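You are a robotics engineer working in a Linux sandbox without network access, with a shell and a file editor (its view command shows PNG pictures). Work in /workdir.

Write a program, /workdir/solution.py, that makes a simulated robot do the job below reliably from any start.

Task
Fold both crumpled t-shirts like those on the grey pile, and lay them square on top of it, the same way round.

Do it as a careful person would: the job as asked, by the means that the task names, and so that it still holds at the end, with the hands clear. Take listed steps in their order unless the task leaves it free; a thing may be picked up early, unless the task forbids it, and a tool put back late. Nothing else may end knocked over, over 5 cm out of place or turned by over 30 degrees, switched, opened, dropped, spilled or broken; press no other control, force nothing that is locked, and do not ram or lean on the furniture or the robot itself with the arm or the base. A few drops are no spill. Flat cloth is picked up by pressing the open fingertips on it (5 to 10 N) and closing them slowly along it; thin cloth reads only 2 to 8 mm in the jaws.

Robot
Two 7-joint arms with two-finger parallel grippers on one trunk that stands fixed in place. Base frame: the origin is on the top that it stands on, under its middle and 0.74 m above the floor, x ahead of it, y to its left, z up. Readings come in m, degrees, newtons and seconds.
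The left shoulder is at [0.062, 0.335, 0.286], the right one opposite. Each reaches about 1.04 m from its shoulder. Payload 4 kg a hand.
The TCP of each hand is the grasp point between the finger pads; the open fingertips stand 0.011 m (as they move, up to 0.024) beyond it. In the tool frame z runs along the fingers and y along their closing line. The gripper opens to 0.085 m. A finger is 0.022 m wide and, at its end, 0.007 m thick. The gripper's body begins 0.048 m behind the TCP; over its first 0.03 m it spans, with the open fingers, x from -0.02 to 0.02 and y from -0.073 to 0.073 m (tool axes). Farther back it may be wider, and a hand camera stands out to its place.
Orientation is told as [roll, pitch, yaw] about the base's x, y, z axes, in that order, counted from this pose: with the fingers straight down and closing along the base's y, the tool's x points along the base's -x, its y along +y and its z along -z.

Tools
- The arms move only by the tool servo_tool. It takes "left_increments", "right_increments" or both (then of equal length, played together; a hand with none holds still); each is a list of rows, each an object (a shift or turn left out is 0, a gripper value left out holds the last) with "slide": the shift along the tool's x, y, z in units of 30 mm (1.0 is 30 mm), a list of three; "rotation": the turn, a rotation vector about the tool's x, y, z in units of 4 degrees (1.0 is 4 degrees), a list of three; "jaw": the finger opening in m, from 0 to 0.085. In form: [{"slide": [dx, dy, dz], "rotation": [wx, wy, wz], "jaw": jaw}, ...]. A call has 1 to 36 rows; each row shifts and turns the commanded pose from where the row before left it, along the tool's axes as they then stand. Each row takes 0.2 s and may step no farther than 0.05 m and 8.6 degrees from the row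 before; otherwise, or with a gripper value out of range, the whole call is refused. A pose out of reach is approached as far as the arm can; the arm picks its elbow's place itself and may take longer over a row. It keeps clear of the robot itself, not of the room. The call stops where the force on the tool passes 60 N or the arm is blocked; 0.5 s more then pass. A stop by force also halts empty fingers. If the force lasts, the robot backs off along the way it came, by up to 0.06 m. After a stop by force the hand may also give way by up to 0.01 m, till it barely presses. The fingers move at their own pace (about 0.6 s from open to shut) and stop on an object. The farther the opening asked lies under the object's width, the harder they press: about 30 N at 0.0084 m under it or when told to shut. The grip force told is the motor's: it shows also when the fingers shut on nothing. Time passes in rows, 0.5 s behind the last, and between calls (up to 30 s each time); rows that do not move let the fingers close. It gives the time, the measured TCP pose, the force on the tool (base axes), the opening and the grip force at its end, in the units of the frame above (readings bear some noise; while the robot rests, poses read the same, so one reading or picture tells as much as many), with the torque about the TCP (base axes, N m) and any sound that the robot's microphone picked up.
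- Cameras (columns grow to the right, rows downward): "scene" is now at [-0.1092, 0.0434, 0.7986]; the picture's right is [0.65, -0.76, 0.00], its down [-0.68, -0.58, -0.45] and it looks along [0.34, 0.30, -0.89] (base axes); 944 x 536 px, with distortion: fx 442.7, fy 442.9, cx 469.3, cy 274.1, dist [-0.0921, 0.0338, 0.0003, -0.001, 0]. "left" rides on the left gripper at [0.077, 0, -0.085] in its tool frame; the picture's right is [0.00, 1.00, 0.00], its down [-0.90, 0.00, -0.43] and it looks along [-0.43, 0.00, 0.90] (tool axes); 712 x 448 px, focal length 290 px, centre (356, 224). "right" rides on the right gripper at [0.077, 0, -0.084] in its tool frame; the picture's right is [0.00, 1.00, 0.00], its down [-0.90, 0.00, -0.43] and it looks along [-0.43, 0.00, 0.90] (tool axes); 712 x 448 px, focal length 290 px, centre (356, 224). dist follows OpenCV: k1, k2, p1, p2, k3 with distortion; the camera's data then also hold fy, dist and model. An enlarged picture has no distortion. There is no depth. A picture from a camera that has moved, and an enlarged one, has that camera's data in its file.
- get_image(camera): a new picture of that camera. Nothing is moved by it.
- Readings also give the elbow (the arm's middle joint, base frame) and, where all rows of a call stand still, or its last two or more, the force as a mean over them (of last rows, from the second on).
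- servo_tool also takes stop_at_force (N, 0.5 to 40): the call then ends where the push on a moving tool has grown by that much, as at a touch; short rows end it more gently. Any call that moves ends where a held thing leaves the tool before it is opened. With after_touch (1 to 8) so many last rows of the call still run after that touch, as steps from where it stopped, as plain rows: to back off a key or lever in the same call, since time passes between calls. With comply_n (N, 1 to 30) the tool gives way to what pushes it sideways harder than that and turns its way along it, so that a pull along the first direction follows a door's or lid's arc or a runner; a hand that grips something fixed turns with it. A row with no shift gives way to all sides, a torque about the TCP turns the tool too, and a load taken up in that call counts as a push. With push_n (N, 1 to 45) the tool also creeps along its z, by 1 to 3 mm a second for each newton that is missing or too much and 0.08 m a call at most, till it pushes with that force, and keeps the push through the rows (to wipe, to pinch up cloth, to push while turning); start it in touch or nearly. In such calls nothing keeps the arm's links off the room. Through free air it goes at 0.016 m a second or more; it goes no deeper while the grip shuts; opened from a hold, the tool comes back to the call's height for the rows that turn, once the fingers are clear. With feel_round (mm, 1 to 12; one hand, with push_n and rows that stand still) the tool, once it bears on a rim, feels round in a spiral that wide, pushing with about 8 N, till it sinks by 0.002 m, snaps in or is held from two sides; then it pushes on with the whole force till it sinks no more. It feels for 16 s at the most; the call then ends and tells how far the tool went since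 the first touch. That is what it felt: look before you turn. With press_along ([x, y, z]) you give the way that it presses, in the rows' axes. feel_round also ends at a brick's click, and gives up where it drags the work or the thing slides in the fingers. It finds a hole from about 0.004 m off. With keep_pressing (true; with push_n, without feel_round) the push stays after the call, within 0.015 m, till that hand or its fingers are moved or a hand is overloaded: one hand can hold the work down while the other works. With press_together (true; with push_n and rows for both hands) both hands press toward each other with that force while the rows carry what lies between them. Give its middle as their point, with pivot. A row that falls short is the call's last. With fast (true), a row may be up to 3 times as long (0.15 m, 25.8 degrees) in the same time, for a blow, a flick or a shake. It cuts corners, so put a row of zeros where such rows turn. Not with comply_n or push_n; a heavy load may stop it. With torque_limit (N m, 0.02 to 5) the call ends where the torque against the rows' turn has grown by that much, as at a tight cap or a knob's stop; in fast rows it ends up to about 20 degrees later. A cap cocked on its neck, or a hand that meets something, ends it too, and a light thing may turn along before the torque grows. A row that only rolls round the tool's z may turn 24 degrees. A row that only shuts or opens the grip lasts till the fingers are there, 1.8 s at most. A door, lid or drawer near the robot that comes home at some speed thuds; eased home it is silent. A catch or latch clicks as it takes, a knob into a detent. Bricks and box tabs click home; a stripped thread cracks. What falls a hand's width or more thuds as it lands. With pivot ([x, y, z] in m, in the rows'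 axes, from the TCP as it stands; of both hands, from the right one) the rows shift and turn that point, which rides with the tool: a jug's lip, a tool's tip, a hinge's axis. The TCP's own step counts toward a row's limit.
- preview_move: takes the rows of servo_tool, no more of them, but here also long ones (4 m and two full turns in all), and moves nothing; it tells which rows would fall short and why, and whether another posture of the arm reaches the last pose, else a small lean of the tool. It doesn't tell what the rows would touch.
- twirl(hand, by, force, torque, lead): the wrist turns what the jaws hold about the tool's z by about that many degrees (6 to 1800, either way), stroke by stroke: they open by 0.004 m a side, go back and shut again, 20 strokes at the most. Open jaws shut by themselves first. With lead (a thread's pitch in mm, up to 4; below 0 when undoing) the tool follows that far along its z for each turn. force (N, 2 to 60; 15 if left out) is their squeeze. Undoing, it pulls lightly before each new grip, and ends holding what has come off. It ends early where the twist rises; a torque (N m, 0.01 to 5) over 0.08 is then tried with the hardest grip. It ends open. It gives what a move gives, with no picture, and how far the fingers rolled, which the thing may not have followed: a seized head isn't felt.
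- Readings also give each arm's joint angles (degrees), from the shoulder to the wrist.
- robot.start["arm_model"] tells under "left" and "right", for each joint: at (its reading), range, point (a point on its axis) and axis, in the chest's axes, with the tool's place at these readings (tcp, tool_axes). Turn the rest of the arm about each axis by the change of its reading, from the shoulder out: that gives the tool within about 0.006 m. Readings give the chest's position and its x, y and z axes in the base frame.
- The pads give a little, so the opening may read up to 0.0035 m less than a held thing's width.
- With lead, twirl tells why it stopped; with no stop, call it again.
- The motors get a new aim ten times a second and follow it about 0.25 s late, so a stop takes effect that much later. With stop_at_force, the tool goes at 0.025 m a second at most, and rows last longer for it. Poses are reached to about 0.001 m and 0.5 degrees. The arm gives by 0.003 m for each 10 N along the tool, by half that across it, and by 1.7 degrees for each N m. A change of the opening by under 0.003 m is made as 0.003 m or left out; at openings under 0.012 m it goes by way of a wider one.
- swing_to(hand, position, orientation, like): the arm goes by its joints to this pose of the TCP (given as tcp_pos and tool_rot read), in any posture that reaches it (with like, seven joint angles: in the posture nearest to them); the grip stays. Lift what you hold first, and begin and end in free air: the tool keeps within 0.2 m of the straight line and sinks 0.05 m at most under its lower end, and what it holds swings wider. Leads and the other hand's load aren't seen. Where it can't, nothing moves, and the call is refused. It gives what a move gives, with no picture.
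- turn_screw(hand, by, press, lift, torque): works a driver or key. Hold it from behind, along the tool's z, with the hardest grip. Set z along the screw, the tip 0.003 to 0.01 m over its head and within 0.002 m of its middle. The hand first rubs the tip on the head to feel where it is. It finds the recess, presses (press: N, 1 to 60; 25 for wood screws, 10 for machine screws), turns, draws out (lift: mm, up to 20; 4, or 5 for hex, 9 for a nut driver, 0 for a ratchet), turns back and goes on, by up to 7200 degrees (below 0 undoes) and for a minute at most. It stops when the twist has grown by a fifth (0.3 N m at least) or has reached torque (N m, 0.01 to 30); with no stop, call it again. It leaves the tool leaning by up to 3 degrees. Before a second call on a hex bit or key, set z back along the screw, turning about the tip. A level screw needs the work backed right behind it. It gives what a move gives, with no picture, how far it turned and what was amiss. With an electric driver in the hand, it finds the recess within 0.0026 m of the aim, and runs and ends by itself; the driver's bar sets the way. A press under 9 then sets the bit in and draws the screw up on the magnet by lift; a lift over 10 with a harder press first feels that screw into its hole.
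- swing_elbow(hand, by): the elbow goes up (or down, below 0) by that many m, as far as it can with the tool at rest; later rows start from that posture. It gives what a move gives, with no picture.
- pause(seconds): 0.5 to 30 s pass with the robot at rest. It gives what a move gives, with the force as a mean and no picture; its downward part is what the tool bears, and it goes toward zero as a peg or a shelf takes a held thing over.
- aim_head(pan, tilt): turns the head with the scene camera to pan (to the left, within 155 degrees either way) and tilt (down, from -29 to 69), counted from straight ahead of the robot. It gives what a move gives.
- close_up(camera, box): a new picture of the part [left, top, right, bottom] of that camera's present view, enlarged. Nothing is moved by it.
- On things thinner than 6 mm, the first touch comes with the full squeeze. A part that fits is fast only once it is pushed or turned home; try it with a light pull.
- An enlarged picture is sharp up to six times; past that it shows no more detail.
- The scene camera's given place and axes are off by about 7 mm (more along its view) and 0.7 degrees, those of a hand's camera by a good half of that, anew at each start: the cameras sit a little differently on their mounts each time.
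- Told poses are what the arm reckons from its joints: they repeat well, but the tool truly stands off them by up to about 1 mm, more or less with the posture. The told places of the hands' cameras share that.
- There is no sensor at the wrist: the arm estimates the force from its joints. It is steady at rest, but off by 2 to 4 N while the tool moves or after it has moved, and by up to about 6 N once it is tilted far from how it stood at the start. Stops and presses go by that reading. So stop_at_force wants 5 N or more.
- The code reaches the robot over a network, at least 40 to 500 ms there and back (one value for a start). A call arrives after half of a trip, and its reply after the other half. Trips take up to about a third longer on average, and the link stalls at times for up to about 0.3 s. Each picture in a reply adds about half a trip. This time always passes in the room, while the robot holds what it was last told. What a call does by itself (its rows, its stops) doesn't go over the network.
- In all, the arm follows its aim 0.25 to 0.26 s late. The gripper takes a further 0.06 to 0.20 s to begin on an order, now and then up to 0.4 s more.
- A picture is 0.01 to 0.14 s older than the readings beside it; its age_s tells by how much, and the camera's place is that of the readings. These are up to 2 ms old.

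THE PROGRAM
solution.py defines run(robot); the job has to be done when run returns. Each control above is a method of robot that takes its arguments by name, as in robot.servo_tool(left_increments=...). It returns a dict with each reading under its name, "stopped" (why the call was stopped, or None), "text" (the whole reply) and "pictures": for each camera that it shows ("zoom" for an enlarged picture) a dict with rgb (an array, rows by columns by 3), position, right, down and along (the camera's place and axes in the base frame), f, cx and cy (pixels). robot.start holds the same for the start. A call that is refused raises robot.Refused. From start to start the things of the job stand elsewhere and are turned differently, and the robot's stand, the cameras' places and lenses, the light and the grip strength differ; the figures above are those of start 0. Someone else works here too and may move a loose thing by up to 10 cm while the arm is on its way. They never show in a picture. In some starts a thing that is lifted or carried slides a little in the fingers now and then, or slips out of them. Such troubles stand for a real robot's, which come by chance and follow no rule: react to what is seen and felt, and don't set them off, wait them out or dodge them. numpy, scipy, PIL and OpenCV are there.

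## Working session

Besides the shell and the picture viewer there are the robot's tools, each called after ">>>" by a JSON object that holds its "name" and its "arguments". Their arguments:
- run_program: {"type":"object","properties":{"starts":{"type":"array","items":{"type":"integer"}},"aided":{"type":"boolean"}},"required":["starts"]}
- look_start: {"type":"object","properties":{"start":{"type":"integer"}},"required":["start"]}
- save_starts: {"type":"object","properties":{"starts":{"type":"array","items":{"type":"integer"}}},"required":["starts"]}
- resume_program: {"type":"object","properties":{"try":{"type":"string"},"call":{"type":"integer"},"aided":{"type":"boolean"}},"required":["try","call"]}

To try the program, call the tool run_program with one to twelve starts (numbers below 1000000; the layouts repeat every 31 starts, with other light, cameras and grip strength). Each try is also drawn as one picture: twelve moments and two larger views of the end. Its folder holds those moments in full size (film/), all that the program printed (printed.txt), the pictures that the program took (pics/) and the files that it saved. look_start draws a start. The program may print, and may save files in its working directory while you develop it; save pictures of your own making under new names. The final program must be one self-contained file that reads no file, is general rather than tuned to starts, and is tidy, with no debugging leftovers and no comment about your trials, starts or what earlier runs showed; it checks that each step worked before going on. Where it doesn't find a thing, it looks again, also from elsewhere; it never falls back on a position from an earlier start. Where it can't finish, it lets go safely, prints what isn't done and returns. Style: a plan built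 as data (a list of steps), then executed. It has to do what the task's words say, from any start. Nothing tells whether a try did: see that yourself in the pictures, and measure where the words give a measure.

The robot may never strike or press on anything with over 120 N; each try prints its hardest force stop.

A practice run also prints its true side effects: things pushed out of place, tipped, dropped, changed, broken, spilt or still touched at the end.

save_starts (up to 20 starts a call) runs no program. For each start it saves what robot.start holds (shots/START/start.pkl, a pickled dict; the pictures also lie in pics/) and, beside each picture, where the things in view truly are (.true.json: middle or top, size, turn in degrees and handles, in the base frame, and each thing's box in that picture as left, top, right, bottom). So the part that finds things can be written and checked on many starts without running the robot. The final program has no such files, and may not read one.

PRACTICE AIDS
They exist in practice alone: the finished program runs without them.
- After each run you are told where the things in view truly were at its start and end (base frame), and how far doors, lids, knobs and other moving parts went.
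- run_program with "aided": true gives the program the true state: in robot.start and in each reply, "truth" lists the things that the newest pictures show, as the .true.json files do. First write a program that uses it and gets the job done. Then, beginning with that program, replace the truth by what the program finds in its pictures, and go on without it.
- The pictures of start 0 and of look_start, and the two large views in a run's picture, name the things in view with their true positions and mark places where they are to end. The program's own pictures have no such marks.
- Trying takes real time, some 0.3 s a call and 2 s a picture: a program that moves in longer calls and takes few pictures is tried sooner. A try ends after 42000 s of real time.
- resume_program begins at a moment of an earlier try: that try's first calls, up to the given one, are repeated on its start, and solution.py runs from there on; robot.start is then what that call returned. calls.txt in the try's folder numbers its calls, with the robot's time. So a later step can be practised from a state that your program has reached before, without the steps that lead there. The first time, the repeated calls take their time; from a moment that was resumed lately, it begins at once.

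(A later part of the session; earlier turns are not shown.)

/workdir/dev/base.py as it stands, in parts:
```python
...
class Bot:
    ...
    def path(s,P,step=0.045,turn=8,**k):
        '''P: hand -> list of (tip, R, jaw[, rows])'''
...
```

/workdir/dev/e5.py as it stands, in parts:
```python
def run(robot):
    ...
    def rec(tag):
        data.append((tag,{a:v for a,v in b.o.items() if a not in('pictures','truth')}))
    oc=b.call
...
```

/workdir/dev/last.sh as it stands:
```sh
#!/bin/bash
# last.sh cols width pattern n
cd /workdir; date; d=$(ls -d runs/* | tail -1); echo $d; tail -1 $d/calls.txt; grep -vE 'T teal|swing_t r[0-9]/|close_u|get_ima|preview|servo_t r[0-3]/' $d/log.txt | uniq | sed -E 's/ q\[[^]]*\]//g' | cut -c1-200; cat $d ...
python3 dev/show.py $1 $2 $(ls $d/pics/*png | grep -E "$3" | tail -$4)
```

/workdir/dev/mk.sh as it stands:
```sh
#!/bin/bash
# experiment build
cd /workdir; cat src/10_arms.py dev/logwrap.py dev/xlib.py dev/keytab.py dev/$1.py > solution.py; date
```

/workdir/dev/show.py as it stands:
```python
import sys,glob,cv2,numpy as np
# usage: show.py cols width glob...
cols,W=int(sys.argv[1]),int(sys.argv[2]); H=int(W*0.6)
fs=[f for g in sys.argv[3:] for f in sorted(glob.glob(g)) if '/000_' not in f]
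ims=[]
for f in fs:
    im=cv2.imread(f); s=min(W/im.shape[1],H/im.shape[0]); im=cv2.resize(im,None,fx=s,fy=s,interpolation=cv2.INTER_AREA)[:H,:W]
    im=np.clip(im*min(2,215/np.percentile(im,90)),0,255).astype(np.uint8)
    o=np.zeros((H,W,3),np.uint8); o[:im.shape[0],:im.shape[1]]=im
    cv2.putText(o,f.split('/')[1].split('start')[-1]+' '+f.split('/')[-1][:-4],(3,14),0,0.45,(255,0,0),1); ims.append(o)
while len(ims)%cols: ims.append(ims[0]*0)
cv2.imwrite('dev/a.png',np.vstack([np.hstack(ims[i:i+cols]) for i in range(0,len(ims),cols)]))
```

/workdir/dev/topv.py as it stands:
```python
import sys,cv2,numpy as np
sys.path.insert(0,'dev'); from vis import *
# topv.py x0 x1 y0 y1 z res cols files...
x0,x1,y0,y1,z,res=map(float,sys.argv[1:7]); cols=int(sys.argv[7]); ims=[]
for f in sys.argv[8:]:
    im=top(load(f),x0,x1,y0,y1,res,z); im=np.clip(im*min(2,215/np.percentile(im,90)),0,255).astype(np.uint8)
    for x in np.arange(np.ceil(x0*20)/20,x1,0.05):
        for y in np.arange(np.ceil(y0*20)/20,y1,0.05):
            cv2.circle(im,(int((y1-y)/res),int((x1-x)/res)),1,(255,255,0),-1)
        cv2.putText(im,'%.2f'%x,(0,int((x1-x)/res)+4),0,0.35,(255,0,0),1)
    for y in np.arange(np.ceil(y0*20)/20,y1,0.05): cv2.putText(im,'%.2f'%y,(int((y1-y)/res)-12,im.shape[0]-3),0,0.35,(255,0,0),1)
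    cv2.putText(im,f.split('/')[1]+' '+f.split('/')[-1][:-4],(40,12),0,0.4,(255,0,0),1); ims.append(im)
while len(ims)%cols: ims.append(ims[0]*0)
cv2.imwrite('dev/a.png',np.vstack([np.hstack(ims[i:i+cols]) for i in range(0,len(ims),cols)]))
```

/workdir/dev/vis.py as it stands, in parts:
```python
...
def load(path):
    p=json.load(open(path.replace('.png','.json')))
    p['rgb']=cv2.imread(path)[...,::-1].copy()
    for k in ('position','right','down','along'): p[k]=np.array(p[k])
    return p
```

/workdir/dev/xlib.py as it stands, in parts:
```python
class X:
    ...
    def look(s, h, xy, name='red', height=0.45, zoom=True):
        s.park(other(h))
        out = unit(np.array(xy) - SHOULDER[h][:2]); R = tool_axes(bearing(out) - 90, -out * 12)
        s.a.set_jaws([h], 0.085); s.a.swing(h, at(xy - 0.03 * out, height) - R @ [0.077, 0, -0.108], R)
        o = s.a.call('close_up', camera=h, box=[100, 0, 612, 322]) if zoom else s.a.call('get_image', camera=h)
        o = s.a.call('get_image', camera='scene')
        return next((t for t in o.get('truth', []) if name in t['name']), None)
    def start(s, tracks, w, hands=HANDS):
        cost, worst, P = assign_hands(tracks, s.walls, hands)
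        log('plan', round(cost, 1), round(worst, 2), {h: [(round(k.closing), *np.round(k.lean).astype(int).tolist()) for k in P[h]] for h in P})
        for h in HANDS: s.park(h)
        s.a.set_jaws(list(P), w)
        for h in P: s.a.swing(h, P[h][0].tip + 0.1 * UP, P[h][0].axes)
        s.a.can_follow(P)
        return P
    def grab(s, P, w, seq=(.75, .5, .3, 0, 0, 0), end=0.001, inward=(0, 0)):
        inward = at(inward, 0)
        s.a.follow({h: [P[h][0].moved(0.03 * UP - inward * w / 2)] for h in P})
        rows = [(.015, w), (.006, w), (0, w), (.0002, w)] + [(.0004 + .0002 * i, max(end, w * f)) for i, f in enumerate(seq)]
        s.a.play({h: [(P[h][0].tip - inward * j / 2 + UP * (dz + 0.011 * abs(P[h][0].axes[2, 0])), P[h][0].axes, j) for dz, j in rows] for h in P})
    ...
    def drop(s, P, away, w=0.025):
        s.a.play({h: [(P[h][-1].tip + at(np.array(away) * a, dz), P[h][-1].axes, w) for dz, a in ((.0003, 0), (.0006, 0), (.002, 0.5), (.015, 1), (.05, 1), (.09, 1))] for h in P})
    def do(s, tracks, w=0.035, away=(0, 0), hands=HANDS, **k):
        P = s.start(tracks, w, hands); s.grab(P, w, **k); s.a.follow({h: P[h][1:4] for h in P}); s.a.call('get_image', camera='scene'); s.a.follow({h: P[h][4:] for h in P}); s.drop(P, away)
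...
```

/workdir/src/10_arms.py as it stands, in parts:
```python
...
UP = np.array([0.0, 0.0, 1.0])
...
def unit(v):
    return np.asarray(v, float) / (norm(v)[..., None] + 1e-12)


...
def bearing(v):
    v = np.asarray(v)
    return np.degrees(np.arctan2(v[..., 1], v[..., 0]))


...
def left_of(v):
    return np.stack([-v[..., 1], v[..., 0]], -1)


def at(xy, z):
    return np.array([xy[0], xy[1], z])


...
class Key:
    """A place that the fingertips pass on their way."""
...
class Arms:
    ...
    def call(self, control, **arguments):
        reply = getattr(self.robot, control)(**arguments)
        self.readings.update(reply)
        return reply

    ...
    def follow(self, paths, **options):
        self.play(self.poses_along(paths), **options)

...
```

>>> {"name": "run_program", "arguments": {"starts": [23,54], "aided": true}}

```text
start 23: the program ran to its end; ended at 37 s after 16 calls; force stops 0; side effects: none; picture: runs/016_start23/film.png
truly, at the start (base frame, m): red t-shirt middle [0.291, -0.217, 0.026], its own corners (two of the hem, then the upper outer ends) [[0.273, -0.212, 0.001], [0.313, -0.265, 0.001], [0.34, -0.299, 0.005], [0.216, -0.152, 0.001]], the middle of its top edge [0.305, -0.331, 0.001], 24% lying open; teal t-shirt middle [0.348, 0.378, 0.026], its own corners (two of the hem, then the upper outer ends) [[0.366, 0.37, 0.001], [0.335, 0.429, 0.001], [0.315, 0.467, 0.005], [0.411, 0.301, 0.001]], the middle of its top edge [0.354, 0.493, 0.001], 24% lying open
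truly, at the end (base frame, m): red t-shirt middle [0.291, -0.217, 0.026], its own corners (two of the hem, then the upper outer ends) [[0.273, -0.212, 0.001], [0.313, -0.265, 0.001], [0.34, -0.299, 0.005], [0.216, -0.152, 0.001]], the middle of its top edge [0.305, -0.331, 0.001], 24% lying open; teal t-shirt middle [0.348, 0.378, 0.026], its own corners (two of the hem, then the upper outer ends) [[0.366, 0.37, 0.001], [0.335, 0.429, 0.001], [0.315, 0.467, 0.005], [0.411, 0.301, 0.001]], the middle of its top edge [0.354, 0.493, 0.001], 24% lying open; folded grey t-shirt middle [0.334, 0.71, 0.031], turned 87.0 degrees; folded grey t-shirt middle [0.33, 0.69, 0.01], turned 88.0 degrees

start 54: the program ran to its end; ended at 38 s after 16 calls; force stops 0; side effects: none; picture: runs/016_start54/film.png
truly, at the start (base frame, m): red t-shirt middle [0.291, -0.217, 0.026], its own corners (two of the hem, then the upper outer ends) [[0.273, -0.212, 0.001], [0.313, -0.265, 0.001], [0.34, -0.299, 0.005], [0.216, -0.152, 0.001]], the middle of its top edge [0.305, -0.331, 0.001], 24% lying open; teal t-shirt middle [0.348, 0.378, 0.026], its own corners (two of the hem, then the upper outer ends) [[0.366, 0.37, 0.001], [0.335, 0.429, 0.001], [0.315, 0.467, 0.005], [0.411, 0.301, 0.001]], the middle of its top edge [0.354, 0.493, 0.001], 24% lying open
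truly, at the end (base frame, m): red t-shirt middle [0.291, -0.217, 0.026], its own corners (two of the hem, then the upper outer ends) [[0.273, -0.212, 0.001], [0.313, -0.265, 0.001], [0.34, -0.299, 0.005], [0.216, -0.152, 0.001]], the middle of its top edge [0.305, -0.331, 0.001], 24% lying open; teal t-shirt middle [0.348, 0.378, 0.026], its own corners (two of the hem, then the upper outer ends) [[0.366, 0.37, 0.001], [0.335, 0.429, 0.001], [0.315, 0.467, 0.005], [0.411, 0.301, 0.001]], the middle of its top edge [0.354, 0.493, 0.001], 24% lying open; folded grey t-shirt middle [0.332, 0.712, 0.031], turned 89.0 degrees; folded grey t-shirt middle [0.331, 0.715, 0.01], turned 87.0 degrees
```

```bash
cd /workdir; for d in $(ls -d runs/* | tail -2); do grep servo $d/log.txt | cut -c1-200; done; python3 dev/show.py 2 700 $(ls runs/016*/pics/*png | grep -E 'zoom|left')
```

```text
[3] servo_t r1/10 t16.9  l1: [0.474 0.403 0.3  ] F[ 1 -2  2] w0.0295 q[-11  16   0  85   0  80   0]
[6] servo_t r1/13 t21.3  l3: [0.33 0.56 0.03] F[0 0 1] w0.0295 q[-40  31   1 123  -1  26 -48]
[7] servo_t r4/16 t24.4  l13: [0.33  0.609 0.03 ] F[1 2 0] w0.0295 q[-46  34   0 117  -1  30 -43]
[9] servo_t r2/19 t27.0  l9: [0.33  0.674 0.06 ] F[0 1 1] w0.0295 q[-50  34   2 106  -2  40 -36]
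[10] servo_t r3/22 t30.5 stopped in row 15 (left hand): the force on the tool changed by as much as was asked; the commanded pose now lies on the row's line, as far along as the tool got l20: [0.331 0
[11] servo_t r1/23 t31.7  l3: [0.329 0.674 0.15 ] F[ 1  0 -1] w0.0295 q[-50  25   4 100  -2  54 -36]
[13] servo_t r1/25 t33.8  l1: [0.329 0.674 0.149] F[ 1  0 -1] w0.0848 q[-50  26   4 100  -2  54 -36]
[3] servo_t r1/10 t17.5  l1: [0.473 0.403 0.3  ] F[ 1 -1 -1] w0.0295 q[-8 15  3 86 -1 79  1]
[6] servo_t r1/13 t22.2  l3: [0.33  0.56  0.006] F[ 0 -1 -1] w0.0295 q[-40  35   2 124  -3  22 -46]
[7] servo_t r4/16 t25.4  l13: [0.33  0.609 0.006] F[ 0 -1  0] w0.0295 q[-45  37   1 117  -2  26 -41]
[9] servo_t r2/19 t28.1  l9: [0.33  0.674 0.06 ] F[ 0 -1  1] w0.0295 q[-50  34   3 106  -2  40 -36]
[10] servo_t r3/22 t31.6 stopped in row 14 (left hand): the force on the tool changed by as much as was asked; the commanded pose now lies on the row's line, as far along as the tool got l20: [0.33  0
[11] servo_t r1/23 t32.9  l3: [0.329 0.675 0.149] F[ 2  0 -1] w0.0295 q[-49  25   4 100  -2  54 -36]
[13] servo_t r1/25 t35.2  l1: [0.329 0.675 0.149] F[1 0 0] w0.0853 q[-49  26   4 100  -2  54 -36]
```

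View /workdir/dev/a.png

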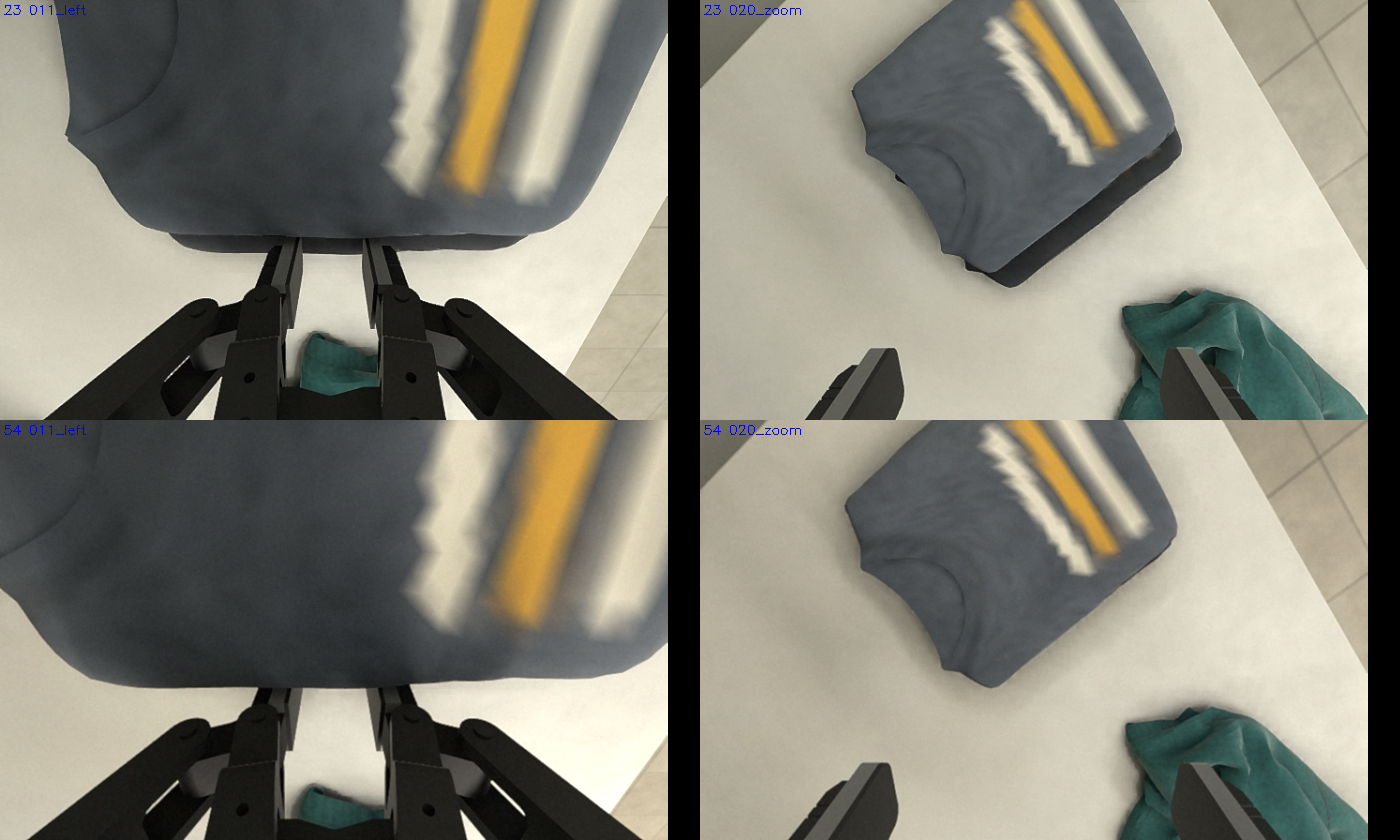

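```bash
cd /workdir
ls runs/010_start54/pics; grep 'T red' runs/010_start54/log.txt | tail -1; python3 dev/topv.py 0.03 0.55 -0.28 0.28 0.004 0.0008 1 $(ls runs/010_start54/pics/*zoom.png | tail -1)
```

```text
031_right.json
031_right.png
047_scene.json
047_scene.png
052_zoom.json
052_zoom.png
053_scene.json
053_scene.png
      T red  [[0.118, 0.16, 0.013], [0.12, -0.156, 0.018], [0.376, -0.229, 0.007], [0.356, 0.2, 0.001]] [0.467, -0.017, 0.002] 0.87 0.03
```

View /workdir/dev/a.png

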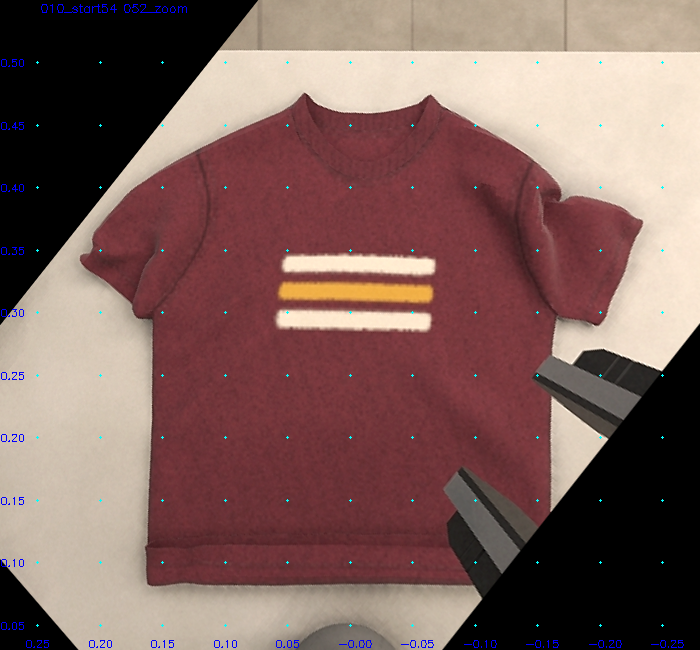

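```bash
cd /workdir; cat > dev/e12.py <<'E'
def run(robot):
    x=X(robot)
    o=np.array([0.085,0.001]); u=unit(np.array([0.46,-0.015])-o); v=left_of(u)
    for sg in (-1,1):
        out=sg*v
        tr=[[Key(at(o+u*a+out*(0.097-d),z),bearing(v),lv,sp,lean=out*ln,firm=fm) for d,z,lv,sp,ln,fm in
             ((0,0,1,.1,0,0),(.05,.10,0,.15,0,0),(.14,.155,0,.15,0,0),(.13,.11,0,.12,0,0),(.075,.045,0,.12,0,0),(.03,.025,0,.1,10*(sg>0),0),(.008,.013,0.3*(sg<0),.06,35*(sg>0),.1*(sg>0)))] for a in (0.045,0.325)]
        x.do(tr,w=0.03,away=out*0.012,end=0)
        x.look('right',(0.3,0))
E
dev/mk.sh e12
```

```text
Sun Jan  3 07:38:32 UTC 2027
```

>>> {"name": "resume_program", "arguments": {"try": "010_start54", "call": 35, "aided": true}}

```text
start 54: the program ran to its end; ended at 192 s after 34 calls; force stops 0; side effects: none; picture: runs/017_start54/film.png
truly, at the start (base frame, m): red t-shirt middle [0.291, -0.217, 0.026], its own corners (two of the hem, then the upper outer ends) [[0.273, -0.212, 0.001], [0.313, -0.265, 0.001], [0.34, -0.299, 0.005], [0.216, -0.152, 0.001]], the middle of its top edge [0.305, -0.331, 0.001], 24% lying open; teal t-shirt middle [0.348, 0.378, 0.026], its own corners (two of the hem, then the upper outer ends) [[0.366, 0.37, 0.001], [0.335, 0.429, 0.001], [0.315, 0.467, 0.005], [0.411, 0.301, 0.001]], the middle of its top edge [0.354, 0.493, 0.001], 24% lying open
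truly, at the end (base frame, m): red t-shirt middle [0.274, -0.008, 0.009], its own corners (two of the hem, then the upper outer ends) [[0.125, 0.079, 0.001], [0.106, -0.075, 0.001], [0.371, -0.008, 0.001], [0.381, -0.019, 0.016]], the middle of its top edge [0.463, -0.019, 0.016], 51% lying open; teal t-shirt middle [0.348, 0.378, 0.026], its own corners (two of the hem, then the upper outer ends) [[0.366, 0.37, 0.001], [0.335, 0.429, 0.001], [0.315, 0.467, 0.005], [0.411, 0.301, 0.001]], the middle of its top edge [0.354, 0.493, 0.001], 24% lying open; folded grey t-shirt middle [0.329, 0.675, 0.031], turned 91.0 degrees; folded grey t-shirt middle [0.329, 0.684, 0.01], turned 89.0 degrees
```

```bash
cd /workdir; dev/last.sh 3 520 'zoom|scene' 6
```

```text
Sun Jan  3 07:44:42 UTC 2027
runs/017_start54
69 192.0 s get_image
plan 0.6 0.23 {'left': [(268, 5, 0), (268, 7, -1), (268, 9, -2), (268, 10, -2), (268, 14, -2), (268, 13, -2), (268, 13, -2)], 'right': [(268, 0, 0), (268, 0, 0), (268, 0, 0), (268, 0, 0), (268, 0, 0),
[8] servo_t r32/45 t131.2  l10: [ 0.126 -0.098  0.004] F[1 0 3] w0.0027 r10: [ 0.407 -0.109  0.003] F[0 1 5] w0.0032
[9] servo_t r24/69 t133.9  l10: [0.131 0.033 0.11 ] F[0 0 1] w0.0027 r10: [0.411 0.021 0.11 ] F[0 1 1] w0.0032
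      T red  [[0.113, 0.149, 0.014], [0.124, -0.001, 0.081], [0.376, -0.013, 0.001], [0.356, 0.2, 0.001]] [0.467, 0.001, 0.023] 0.42 0.127
[11] servo_t r28/100 t136.9  l10: [ 0.126 -0.089  0.014] F[ 1  0 -1] w0.0027 r10: [ 0.406 -0.102  0.013] F[1 2 0] w0.0032
[12] servo_t r15/114 t139.9  l6: [ 0.126 -0.102  0.103] F[0 0 0] w0.0248 r6: [ 0.405 -0.113  0.103] F[ 1  0 -1] w0.0253
      T red  [[0.113, 0.149, 0.013], [0.107, -0.079, 0.001], [0.374, -0.014, 0.001], [0.356, 0.2, 0.001]] [0.465, -0.022, 0.01] 0.68 0.036
plan 2.7 0.26 {'right': [(268, 4, 0), (268, 5, 4), (268, 7, 8), (268, 8, 10), (268, 11, 16), (268, 10, 18), (268, 10, 20)], 'left': [(268, 0, 0), (268, 0, 5), (268, 0, 10), (268, 0, 12), (268, 1, 18),
[25] servo_t r65/198 t173.6  l10: [0.414 0.084 0.003] F[ 2 -1  3] w0.0032 r10: [0.134 0.097 0.004] F[1 1 5] w0.0035
[26] servo_t r55/254 t176.2  l10: [ 0.408 -0.045  0.11 ] F[ 0 -1  0] w0.0032 r10: [ 0.128 -0.034  0.11 ] F[1 2 0] w0.0035
      T red  [[0.125, -0.01, 0.087], [0.106, -0.076, 0.001], [0.371, -0.008, 0.001], [0.38, -0.025, 0.017]] [0.464, -0.056, 0.022] 0.26 0.127
[28] servo_t r66/324 t179.1  l10: [0.414 0.076 0.013] F[-1 -1  0] w0.0032 r10: [0.134 0.087 0.012] F[0 0 0] w0.0035
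[29] servo_t r17/340 t181.5  l6: [0.414 0.089 0.103] F[ 0 -1 -2] w0.0253 r6: [0.134 0.1   0.103] F[1 1 1] w0.0248
      T red  [[0.125, 0.079, 0.001], [0.106, -0.075, 0.001], [0.371, -0.008, 0.001], [0.381, -0.019, 0.016]] [0.463, -0.019, 0.016] 0.51 0.034
```

View /workdir/dev/a.png

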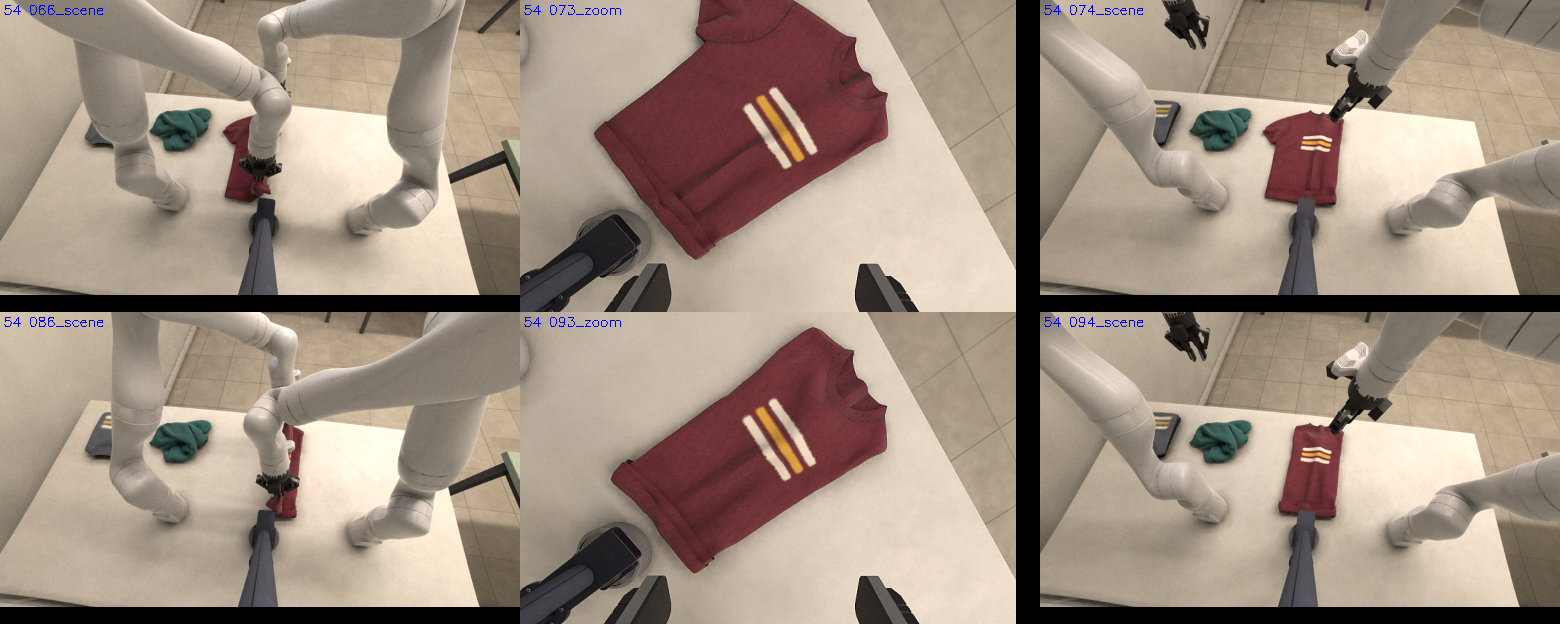

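```bash
cd /workdir
cat > dev/e13.py <<'E'
def run(robot):
    x=X(robot); a=x.a
    o=np.array([0.085,0.001]); u=unit(np.array([0.46,-0.015])-o); v=left_of(u)
    tr=[[Key(at(o+u*(0.165+d)+v*b,z),bearing(u),lv,sp) for d,z,lv,sp in
             ((0,-0.001,1,.1),(0,.12,0,.15),(.1,.28,0,.15),(.2,.28,0,.1),(.2,.22,0,.08),(.16,.165,0,.12),(.04,.045,0,.12),(-.02,.02,0.3,.06))] for b in (-0.075,0.075)]
    P=x.start(tr,0.04); x.grab(P,0.04,end=0)
    a.follow({h:P[h][1:4] for h in P}); a.call('close_up',camera='scene',box=[300,50,700,280])
    a.follow({h:P[h][4:] for h in P}); x.drop(P,-u*0.012)
    x.look('right',(0.3,0))
E
dev/mk.sh e13
```

```text
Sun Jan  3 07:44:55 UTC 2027
```

>>> {"name": "resume_program", "arguments": {"try": "017_start54", "call": 69, "aided": true}}

```text
start 54: the program ran to its end; ended at 253 s after 17 calls; force stops 0; side effects: none; picture: runs/018_start54/film.png
truly, at the start (base frame, m): red t-shirt middle [0.291, -0.217, 0.026], its own corners (two of the hem, then the upper outer ends) [[0.273, -0.212, 0.001], [0.313, -0.265, 0.001], [0.34, -0.299, 0.005], [0.216, -0.152, 0.001]], the middle of its top edge [0.305, -0.331, 0.001], 24% lying open; teal t-shirt middle [0.348, 0.378, 0.026], its own corners (two of the hem, then the upper outer ends) [[0.366, 0.37, 0.001], [0.335, 0.429, 0.001], [0.315, 0.467, 0.005], [0.411, 0.301, 0.001]], the middle of its top edge [0.354, 0.493, 0.001], 24% lying open
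truly, at the end (base frame, m): red t-shirt middle [0.306, -0.007, 0.015], its own corners (two of the hem, then the upper outer ends) [[0.34, 0.125, 0.031], [0.327, -0.13, 0.02], [0.351, -0.016, 0.001], [0.357, 0.0, 0.009]], the middle of its top edge [0.421, -0.016, 0.002], 32% lying open; teal t-shirt middle [0.348, 0.378, 0.026], its own corners (two of the hem, then the upper outer ends) [[0.366, 0.37, 0.001], [0.335, 0.429, 0.001], [0.315, 0.467, 0.005], [0.411, 0.301, 0.001]], the middle of its top edge [0.354, 0.493, 0.001], 24% lying open; folded grey t-shirt middle [0.329, 0.675, 0.031], turned 91.0 degrees; folded grey t-shirt middle [0.329, 0.684, 0.01], turned 89.0 degrees
```

```bash
cd /workdir; dev/last.sh 2 700 'zoom' 2; cp dev/a.png dev/b.png;  python3 dev/topv.py 0.03 0.55 -0.28 0.28 0.012 0.0008 2 $(ls runs/017_start54/pics/*zoom.png | tail -1) $(ls runs/018_start54/pics/*zoom.png | tail -1)
```

```text
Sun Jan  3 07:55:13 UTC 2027
runs/018_start54
86 252.9 s get_image
plan 0.8 0.22 {'right': [(178, 0, -5), (178, 4, -5), (178, 7, -5), (178, 4, -5), (178, 3, -5), (178, 3, -5), (178, 1, -5), (178, 0, -5)], 'left': [(-2, 0, 7), (-2, 4, 7), (-2, 6, 7), (-2, 3, 6), (-2, 
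[8] servo_t r113/458 t224.1  l10: [0.255 0.067 0.005] F[ 3 -1  8] w0.004 r10: [ 0.247 -0.08   0.005] F[ 1  1 12] w0.006
[9] servo_t r48/507 t228.4  l18: [0.453 0.061 0.28 ] F[ 0 -1  0] w0.004 r18: [ 0.446 -0.09   0.279] F[ 0  2 -1] w0.0047
      T red  [[0.444, 0.105, 0.156], [0.441, -0.119, 0.14], [0.428, -0.02, 0.132], [0.436, -0.001, 0.139]] [0.468, -0.015, 0.074] 0.15 0.298
[11] servo_t r53/562 t233.5  l21: [0.233 0.071 0.02 ] F[2 1 0] w0.004 r21: [ 0.226 -0.081  0.02 ] F[0 2 1] w0.0047
[12] servo_t r18/580 t235.8  l6: [0.221 0.071 0.11 ] F[ 2  0 -1] w0.0253 r6: [ 0.214 -0.08   0.11 ] F[0 0 0] w0.0248
      T red  [[0.34, 0.125, 0.031], [0.327, -0.13, 0.02], [0.351, -0.016, 0.001], [0.357, 0.0, 0.009]] [0.421, -0.016, 0.002] 0.32 0.044
```

View /workdir/dev/b.png

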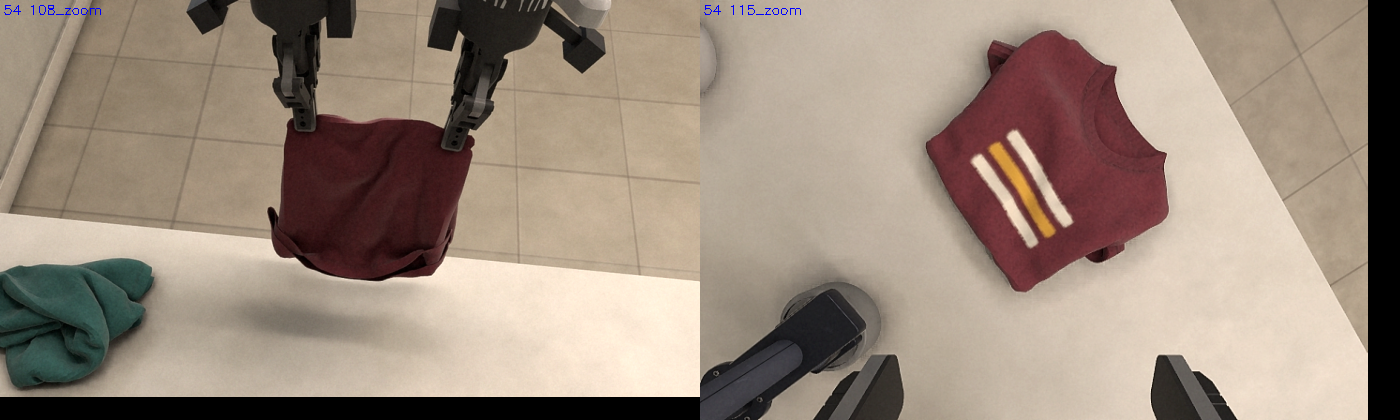

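View /workdir/dev/a.png

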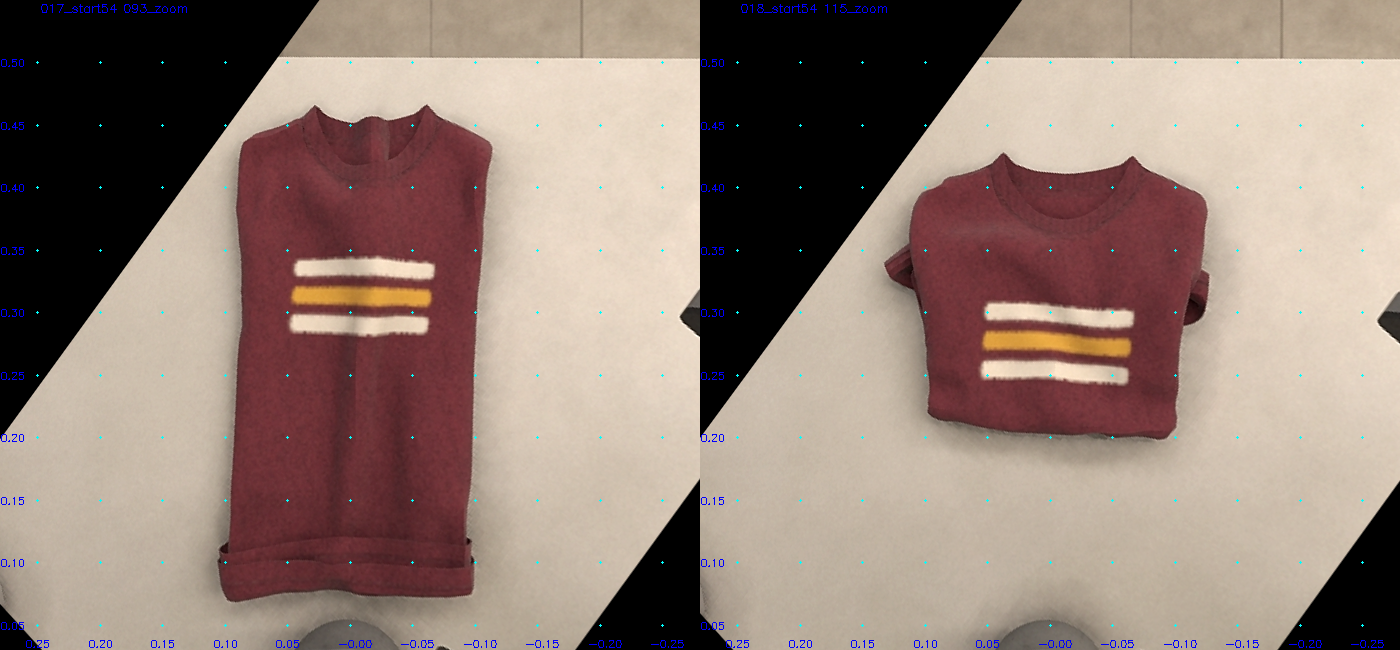

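```bash
cd /workdir
cat > dev/sheet3.py <<'E'
import sys,pickle,cv2,numpy as np
sys.path.insert(0,'dev'); from vis import *
ims=[]
x0,x1,y0,y1,res=-0.4,1.4,-0.7,1.2,0.005
for n in map(int,sys.argv[1:]):
    s=pickle.load(open(f'shots/{n}/start.pkl','rb')); im=top(s['pictures']['scene'],x0,x1,y0,y1,res)
    im=np.clip(im*min(2.5,215/np.percentile(im,95)),0,255).astype(np.uint8)
    for x in np.arange(-0.4,1.41,0.2):
        for y in np.arange(-0.6,1.21,0.2): cv2.circle(im,(int((y1-y)/res),int((x1-x)/res)),1,(255,0,0),-1)
    for p in ((0,0),(.06,.33),(.06,-.33)): cv2.circle(im,(int((y1-p[1])/res),int((x1-p[0])/res)),9,(0,0,255),1)
    cv2.putText(im,str(n),(3,16),0,0.6,(0,255,255),2); ims.append(im)
while len(ims)%4: ims.append(ims[0]*0)
cv2.imwrite('dev/a.png',np.vstack([np.hstack(ims[i:i+4]) for i in range(0,len(ims),4)]))
E
python3 dev/sheet3.py 1 3 4 5 9 11 12 16 26 29 7 27
```

```text
(no output)
```

View /workdir/dev/a.png

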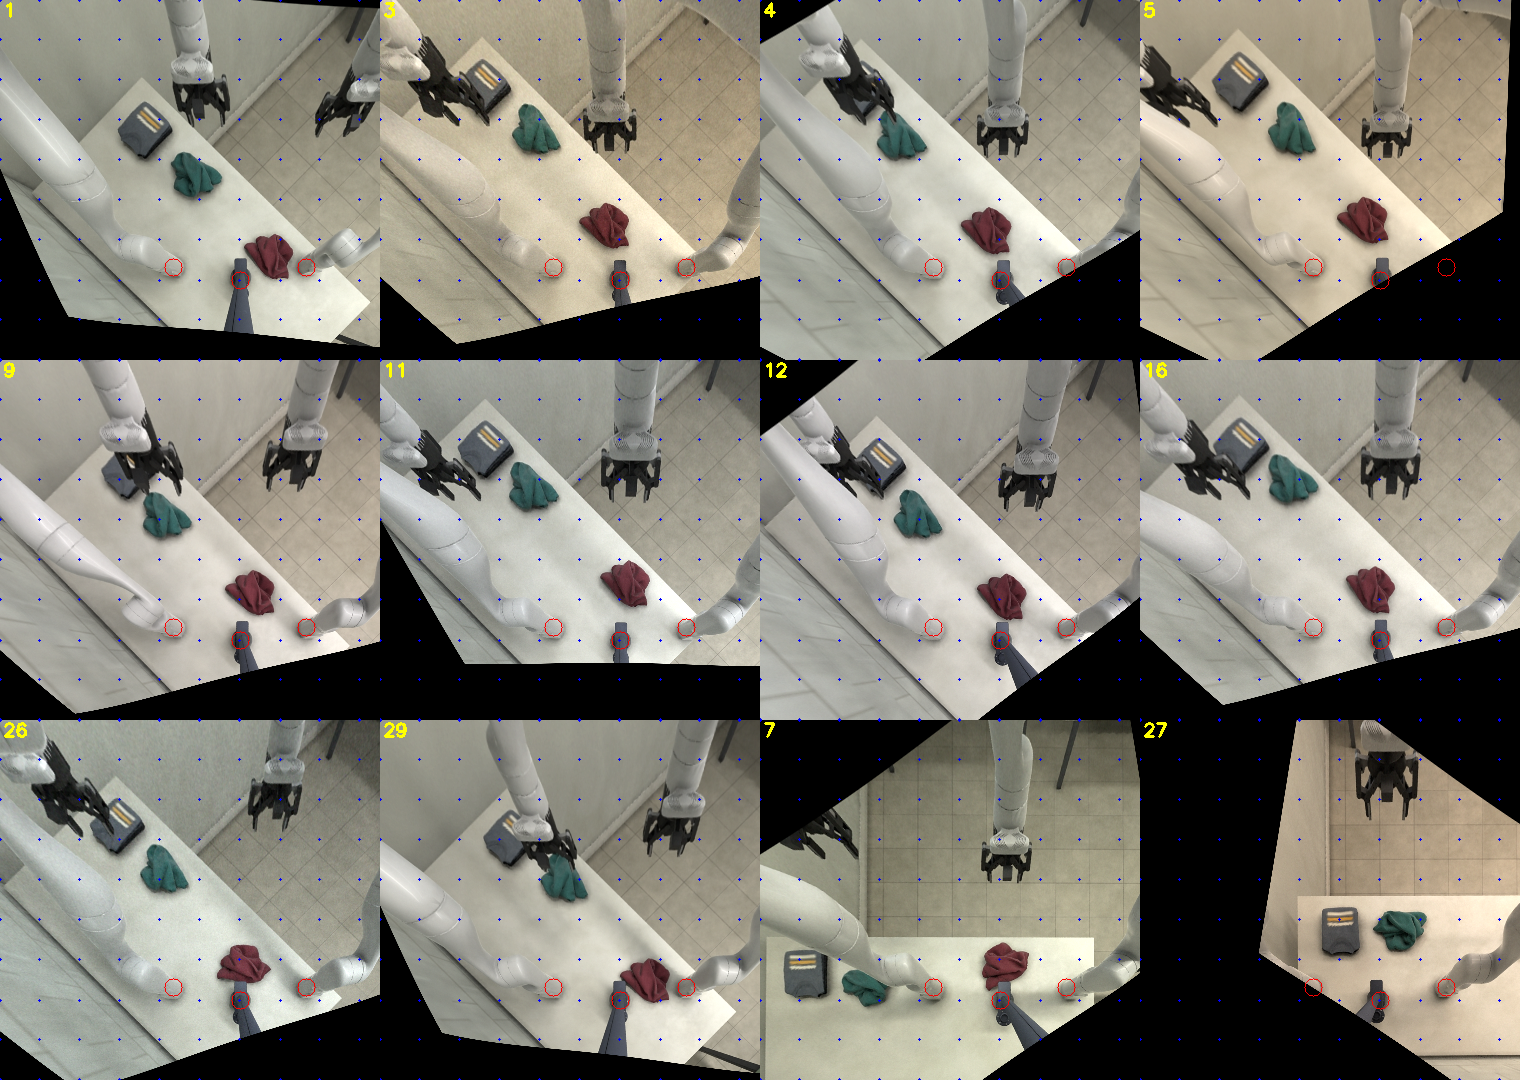

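```bash
cd /workdir; cat dev/e2.py dev/e3.py; ls runs/006_start*/pics runs/007_start*/pics | grep -v json | tr '\n' ' '; python3 dev/show.py 4 400 $(for d in runs/006_start23 runs/006_start54 runs/006_start85 runs/006_start116; do ls $d/pics/*png | grep -v scene | tail -1; done) $(for d in runs/007*; do ls $d/pics/*png | grep -v scene | tail -2; done)
```

```text
def run(robot):
    b=Bot(robot); k=[23,54,85,116,147,178].index(start_no(robot)); print('variant',k,time.ctime())
    L=np.array([0.205,-0.155]); Rr=np.array([0.335,-0.305])
    if k in(1,4): Rr=np.array([0.285,-0.315])
    w=0.04 if k<3 else 0.03
    yl,yr=(60,30) if k<3 else (-30,-60)
    hands=['left','right'] if k not in (2,5) else ['left']
    b.swing('right',[*Rr,0.15] if len(hands)>1 else [0.45,-0.4,0.3],rot(0,0,yr))
    b.swing('left',[*L,0.15],Rot.from_euler('x',-20,degrees=True).as_matrix()@rot(0,0,yl))
    P=dict(left=L,right=Rr)
    b.move(jaw=w,**{h:([*P[h],0.04],None) for h in hands})
    b.move(step=0.005,**{h:([*P[h],0.024],None) for h in hands})
    b.call('servo_tool',**{h+'_increments':[dict(jaw=x) for x in(w*.75,w*.5,0.0)] for h in hands})
    b.truth()
    b.move(**{h:([*P[h],0.2],None) for h in hands})
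    b.truth()
    if len(hands)>1:
        b.move(left=([0.4,0.15,0.4],None),right=([0.4,-0.15,0.4],None))
        b.call('aim_head',pan=0,tilt=45)
        b.truth()
        b.move(left=([0.4,0.2,0.5],None),right=([0.4,-0.2,0.5],None))
        b.truth()
    else:
        b.move(left=([0.4,0.0,0.65],None))
        b.call('aim_head',pan=0,tilt=40)
        b.truth()
    print(time.ctime())
def run(robot):
    b=Bot(robot); k=[23,54,85,116].index(start_no(robot)); print('variant',k,time.ctime())
    L=np.array([0.205,-0.155])
    b.swing('right',[0.45,-0.4,0.2],rot(0,0,-60))
    b.swing('left',[*L,0.15],Rot.from_euler('x',-10,degrees=True).as_matrix()@rot(0,0,60))
    b.pinch(dict(left=L),k)
    b.move(left=([0.3,-0.15,0.3],None))
    b.move(left=([0.35,-0.15,0.5],None))
    b.move(left=([0.35,-0.15,0.42],None))
    b.move(left=([0.35,0.15,0.1],None))
    t=b.truth()
    q=np.array(t['own_corners'][2]); c=np.array(t['centre']); d=(c-q)[:2]; q[:2]+=0.015*d/np.linalg.norm(d)
    b.move(right=([q[0],q[1],0.12],rot(0,0,-90)))
    b.truth(cam='right')
    b.pinch(dict(right=q),k)
    b.move(left=([0.45,0.15,0.4],None),right=([0.45,-0.17,0.4],None))
    b.move(left=([0.56,0.15,0.4],None),right=([0.56,-0.21,0.4],None))
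    b.truth()
    b.move(left=([0.56,0.15,0.1],None),right=([0.56,-0.22,0.1],None))
    b.move(left=([0.18,0.15,0.04],None),right=([0.18,-0.22,0.04],None))
    b.jaw(['left','right'],0.03)
    b.move(left=([0.2,0.15,0.15],None),right=([0.2,-0.22,0.15],None))
    b.move(left=([0.45,0.4,0.3],None),right=([0.36,-0.035,0.35],rot(0,25,0)),jaw=0.085)
    b.truth(cam='right')
    b.truth()
    b.move(right=([0.3,-0.1,0.15],rot(0,60,-20)))
    b.truth(cam='right')
    print(time.ctime())
runs/006_start116/pics: 000_left.png 000_right.png 000_scene.png 008_scene.png 010_scene.png 014_scene.png 016_scene.png  runs/006_start147/pics: 000_left.png 000_right.png 000_scene.png 009_scene.png 011_scene.png 014_scene.png 016_scene.png  runs/006_start178/pics: 000_left.png 000_right.png 000_scene.png 008_scene.png 010_scene.png 014_scene.png  runs/006_start23/pics: 000_left.png 000_right.png 000_scene.png 009_scene.png 011_scene.png 014_scene.png 016_scene.png  runs/006_start54/pics: 000_left.png 000_right.png 000_scene.png 009_scene.png 011_scene.png 014_scene.png 016_scene.png  runs/006_start85/pics: 000_left.png 000_right.png 000_scene.png 009_scene.png 011_scene.png 015_scene.png  runs/007_start116/pics: 000_left.png 000_right.png 000_scene.png 012_scene.png 014_right.png 020_scene.png 028_right.png 029_scene.png 031_right.png  runs/007_start23/pics: 000_left.png 000_right.png 000_scene.png 012_scene.png 014_right.png 020_scene.png 028_right.png 029_scene.png 031_right.png  runs/007_start54/pics: 000_left.png 000_right.png 000_scene.png 012_scene.png 014_right.png 020_scene.png 028_right.png 029_scene.png 031_right.png  runs/007_start85/pics: 000_left.png 000_right.png 000_scene.png 012_scene.png 014_right.png 020_scene.png 028_right.png 029_scene.png 031_right.png 
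```

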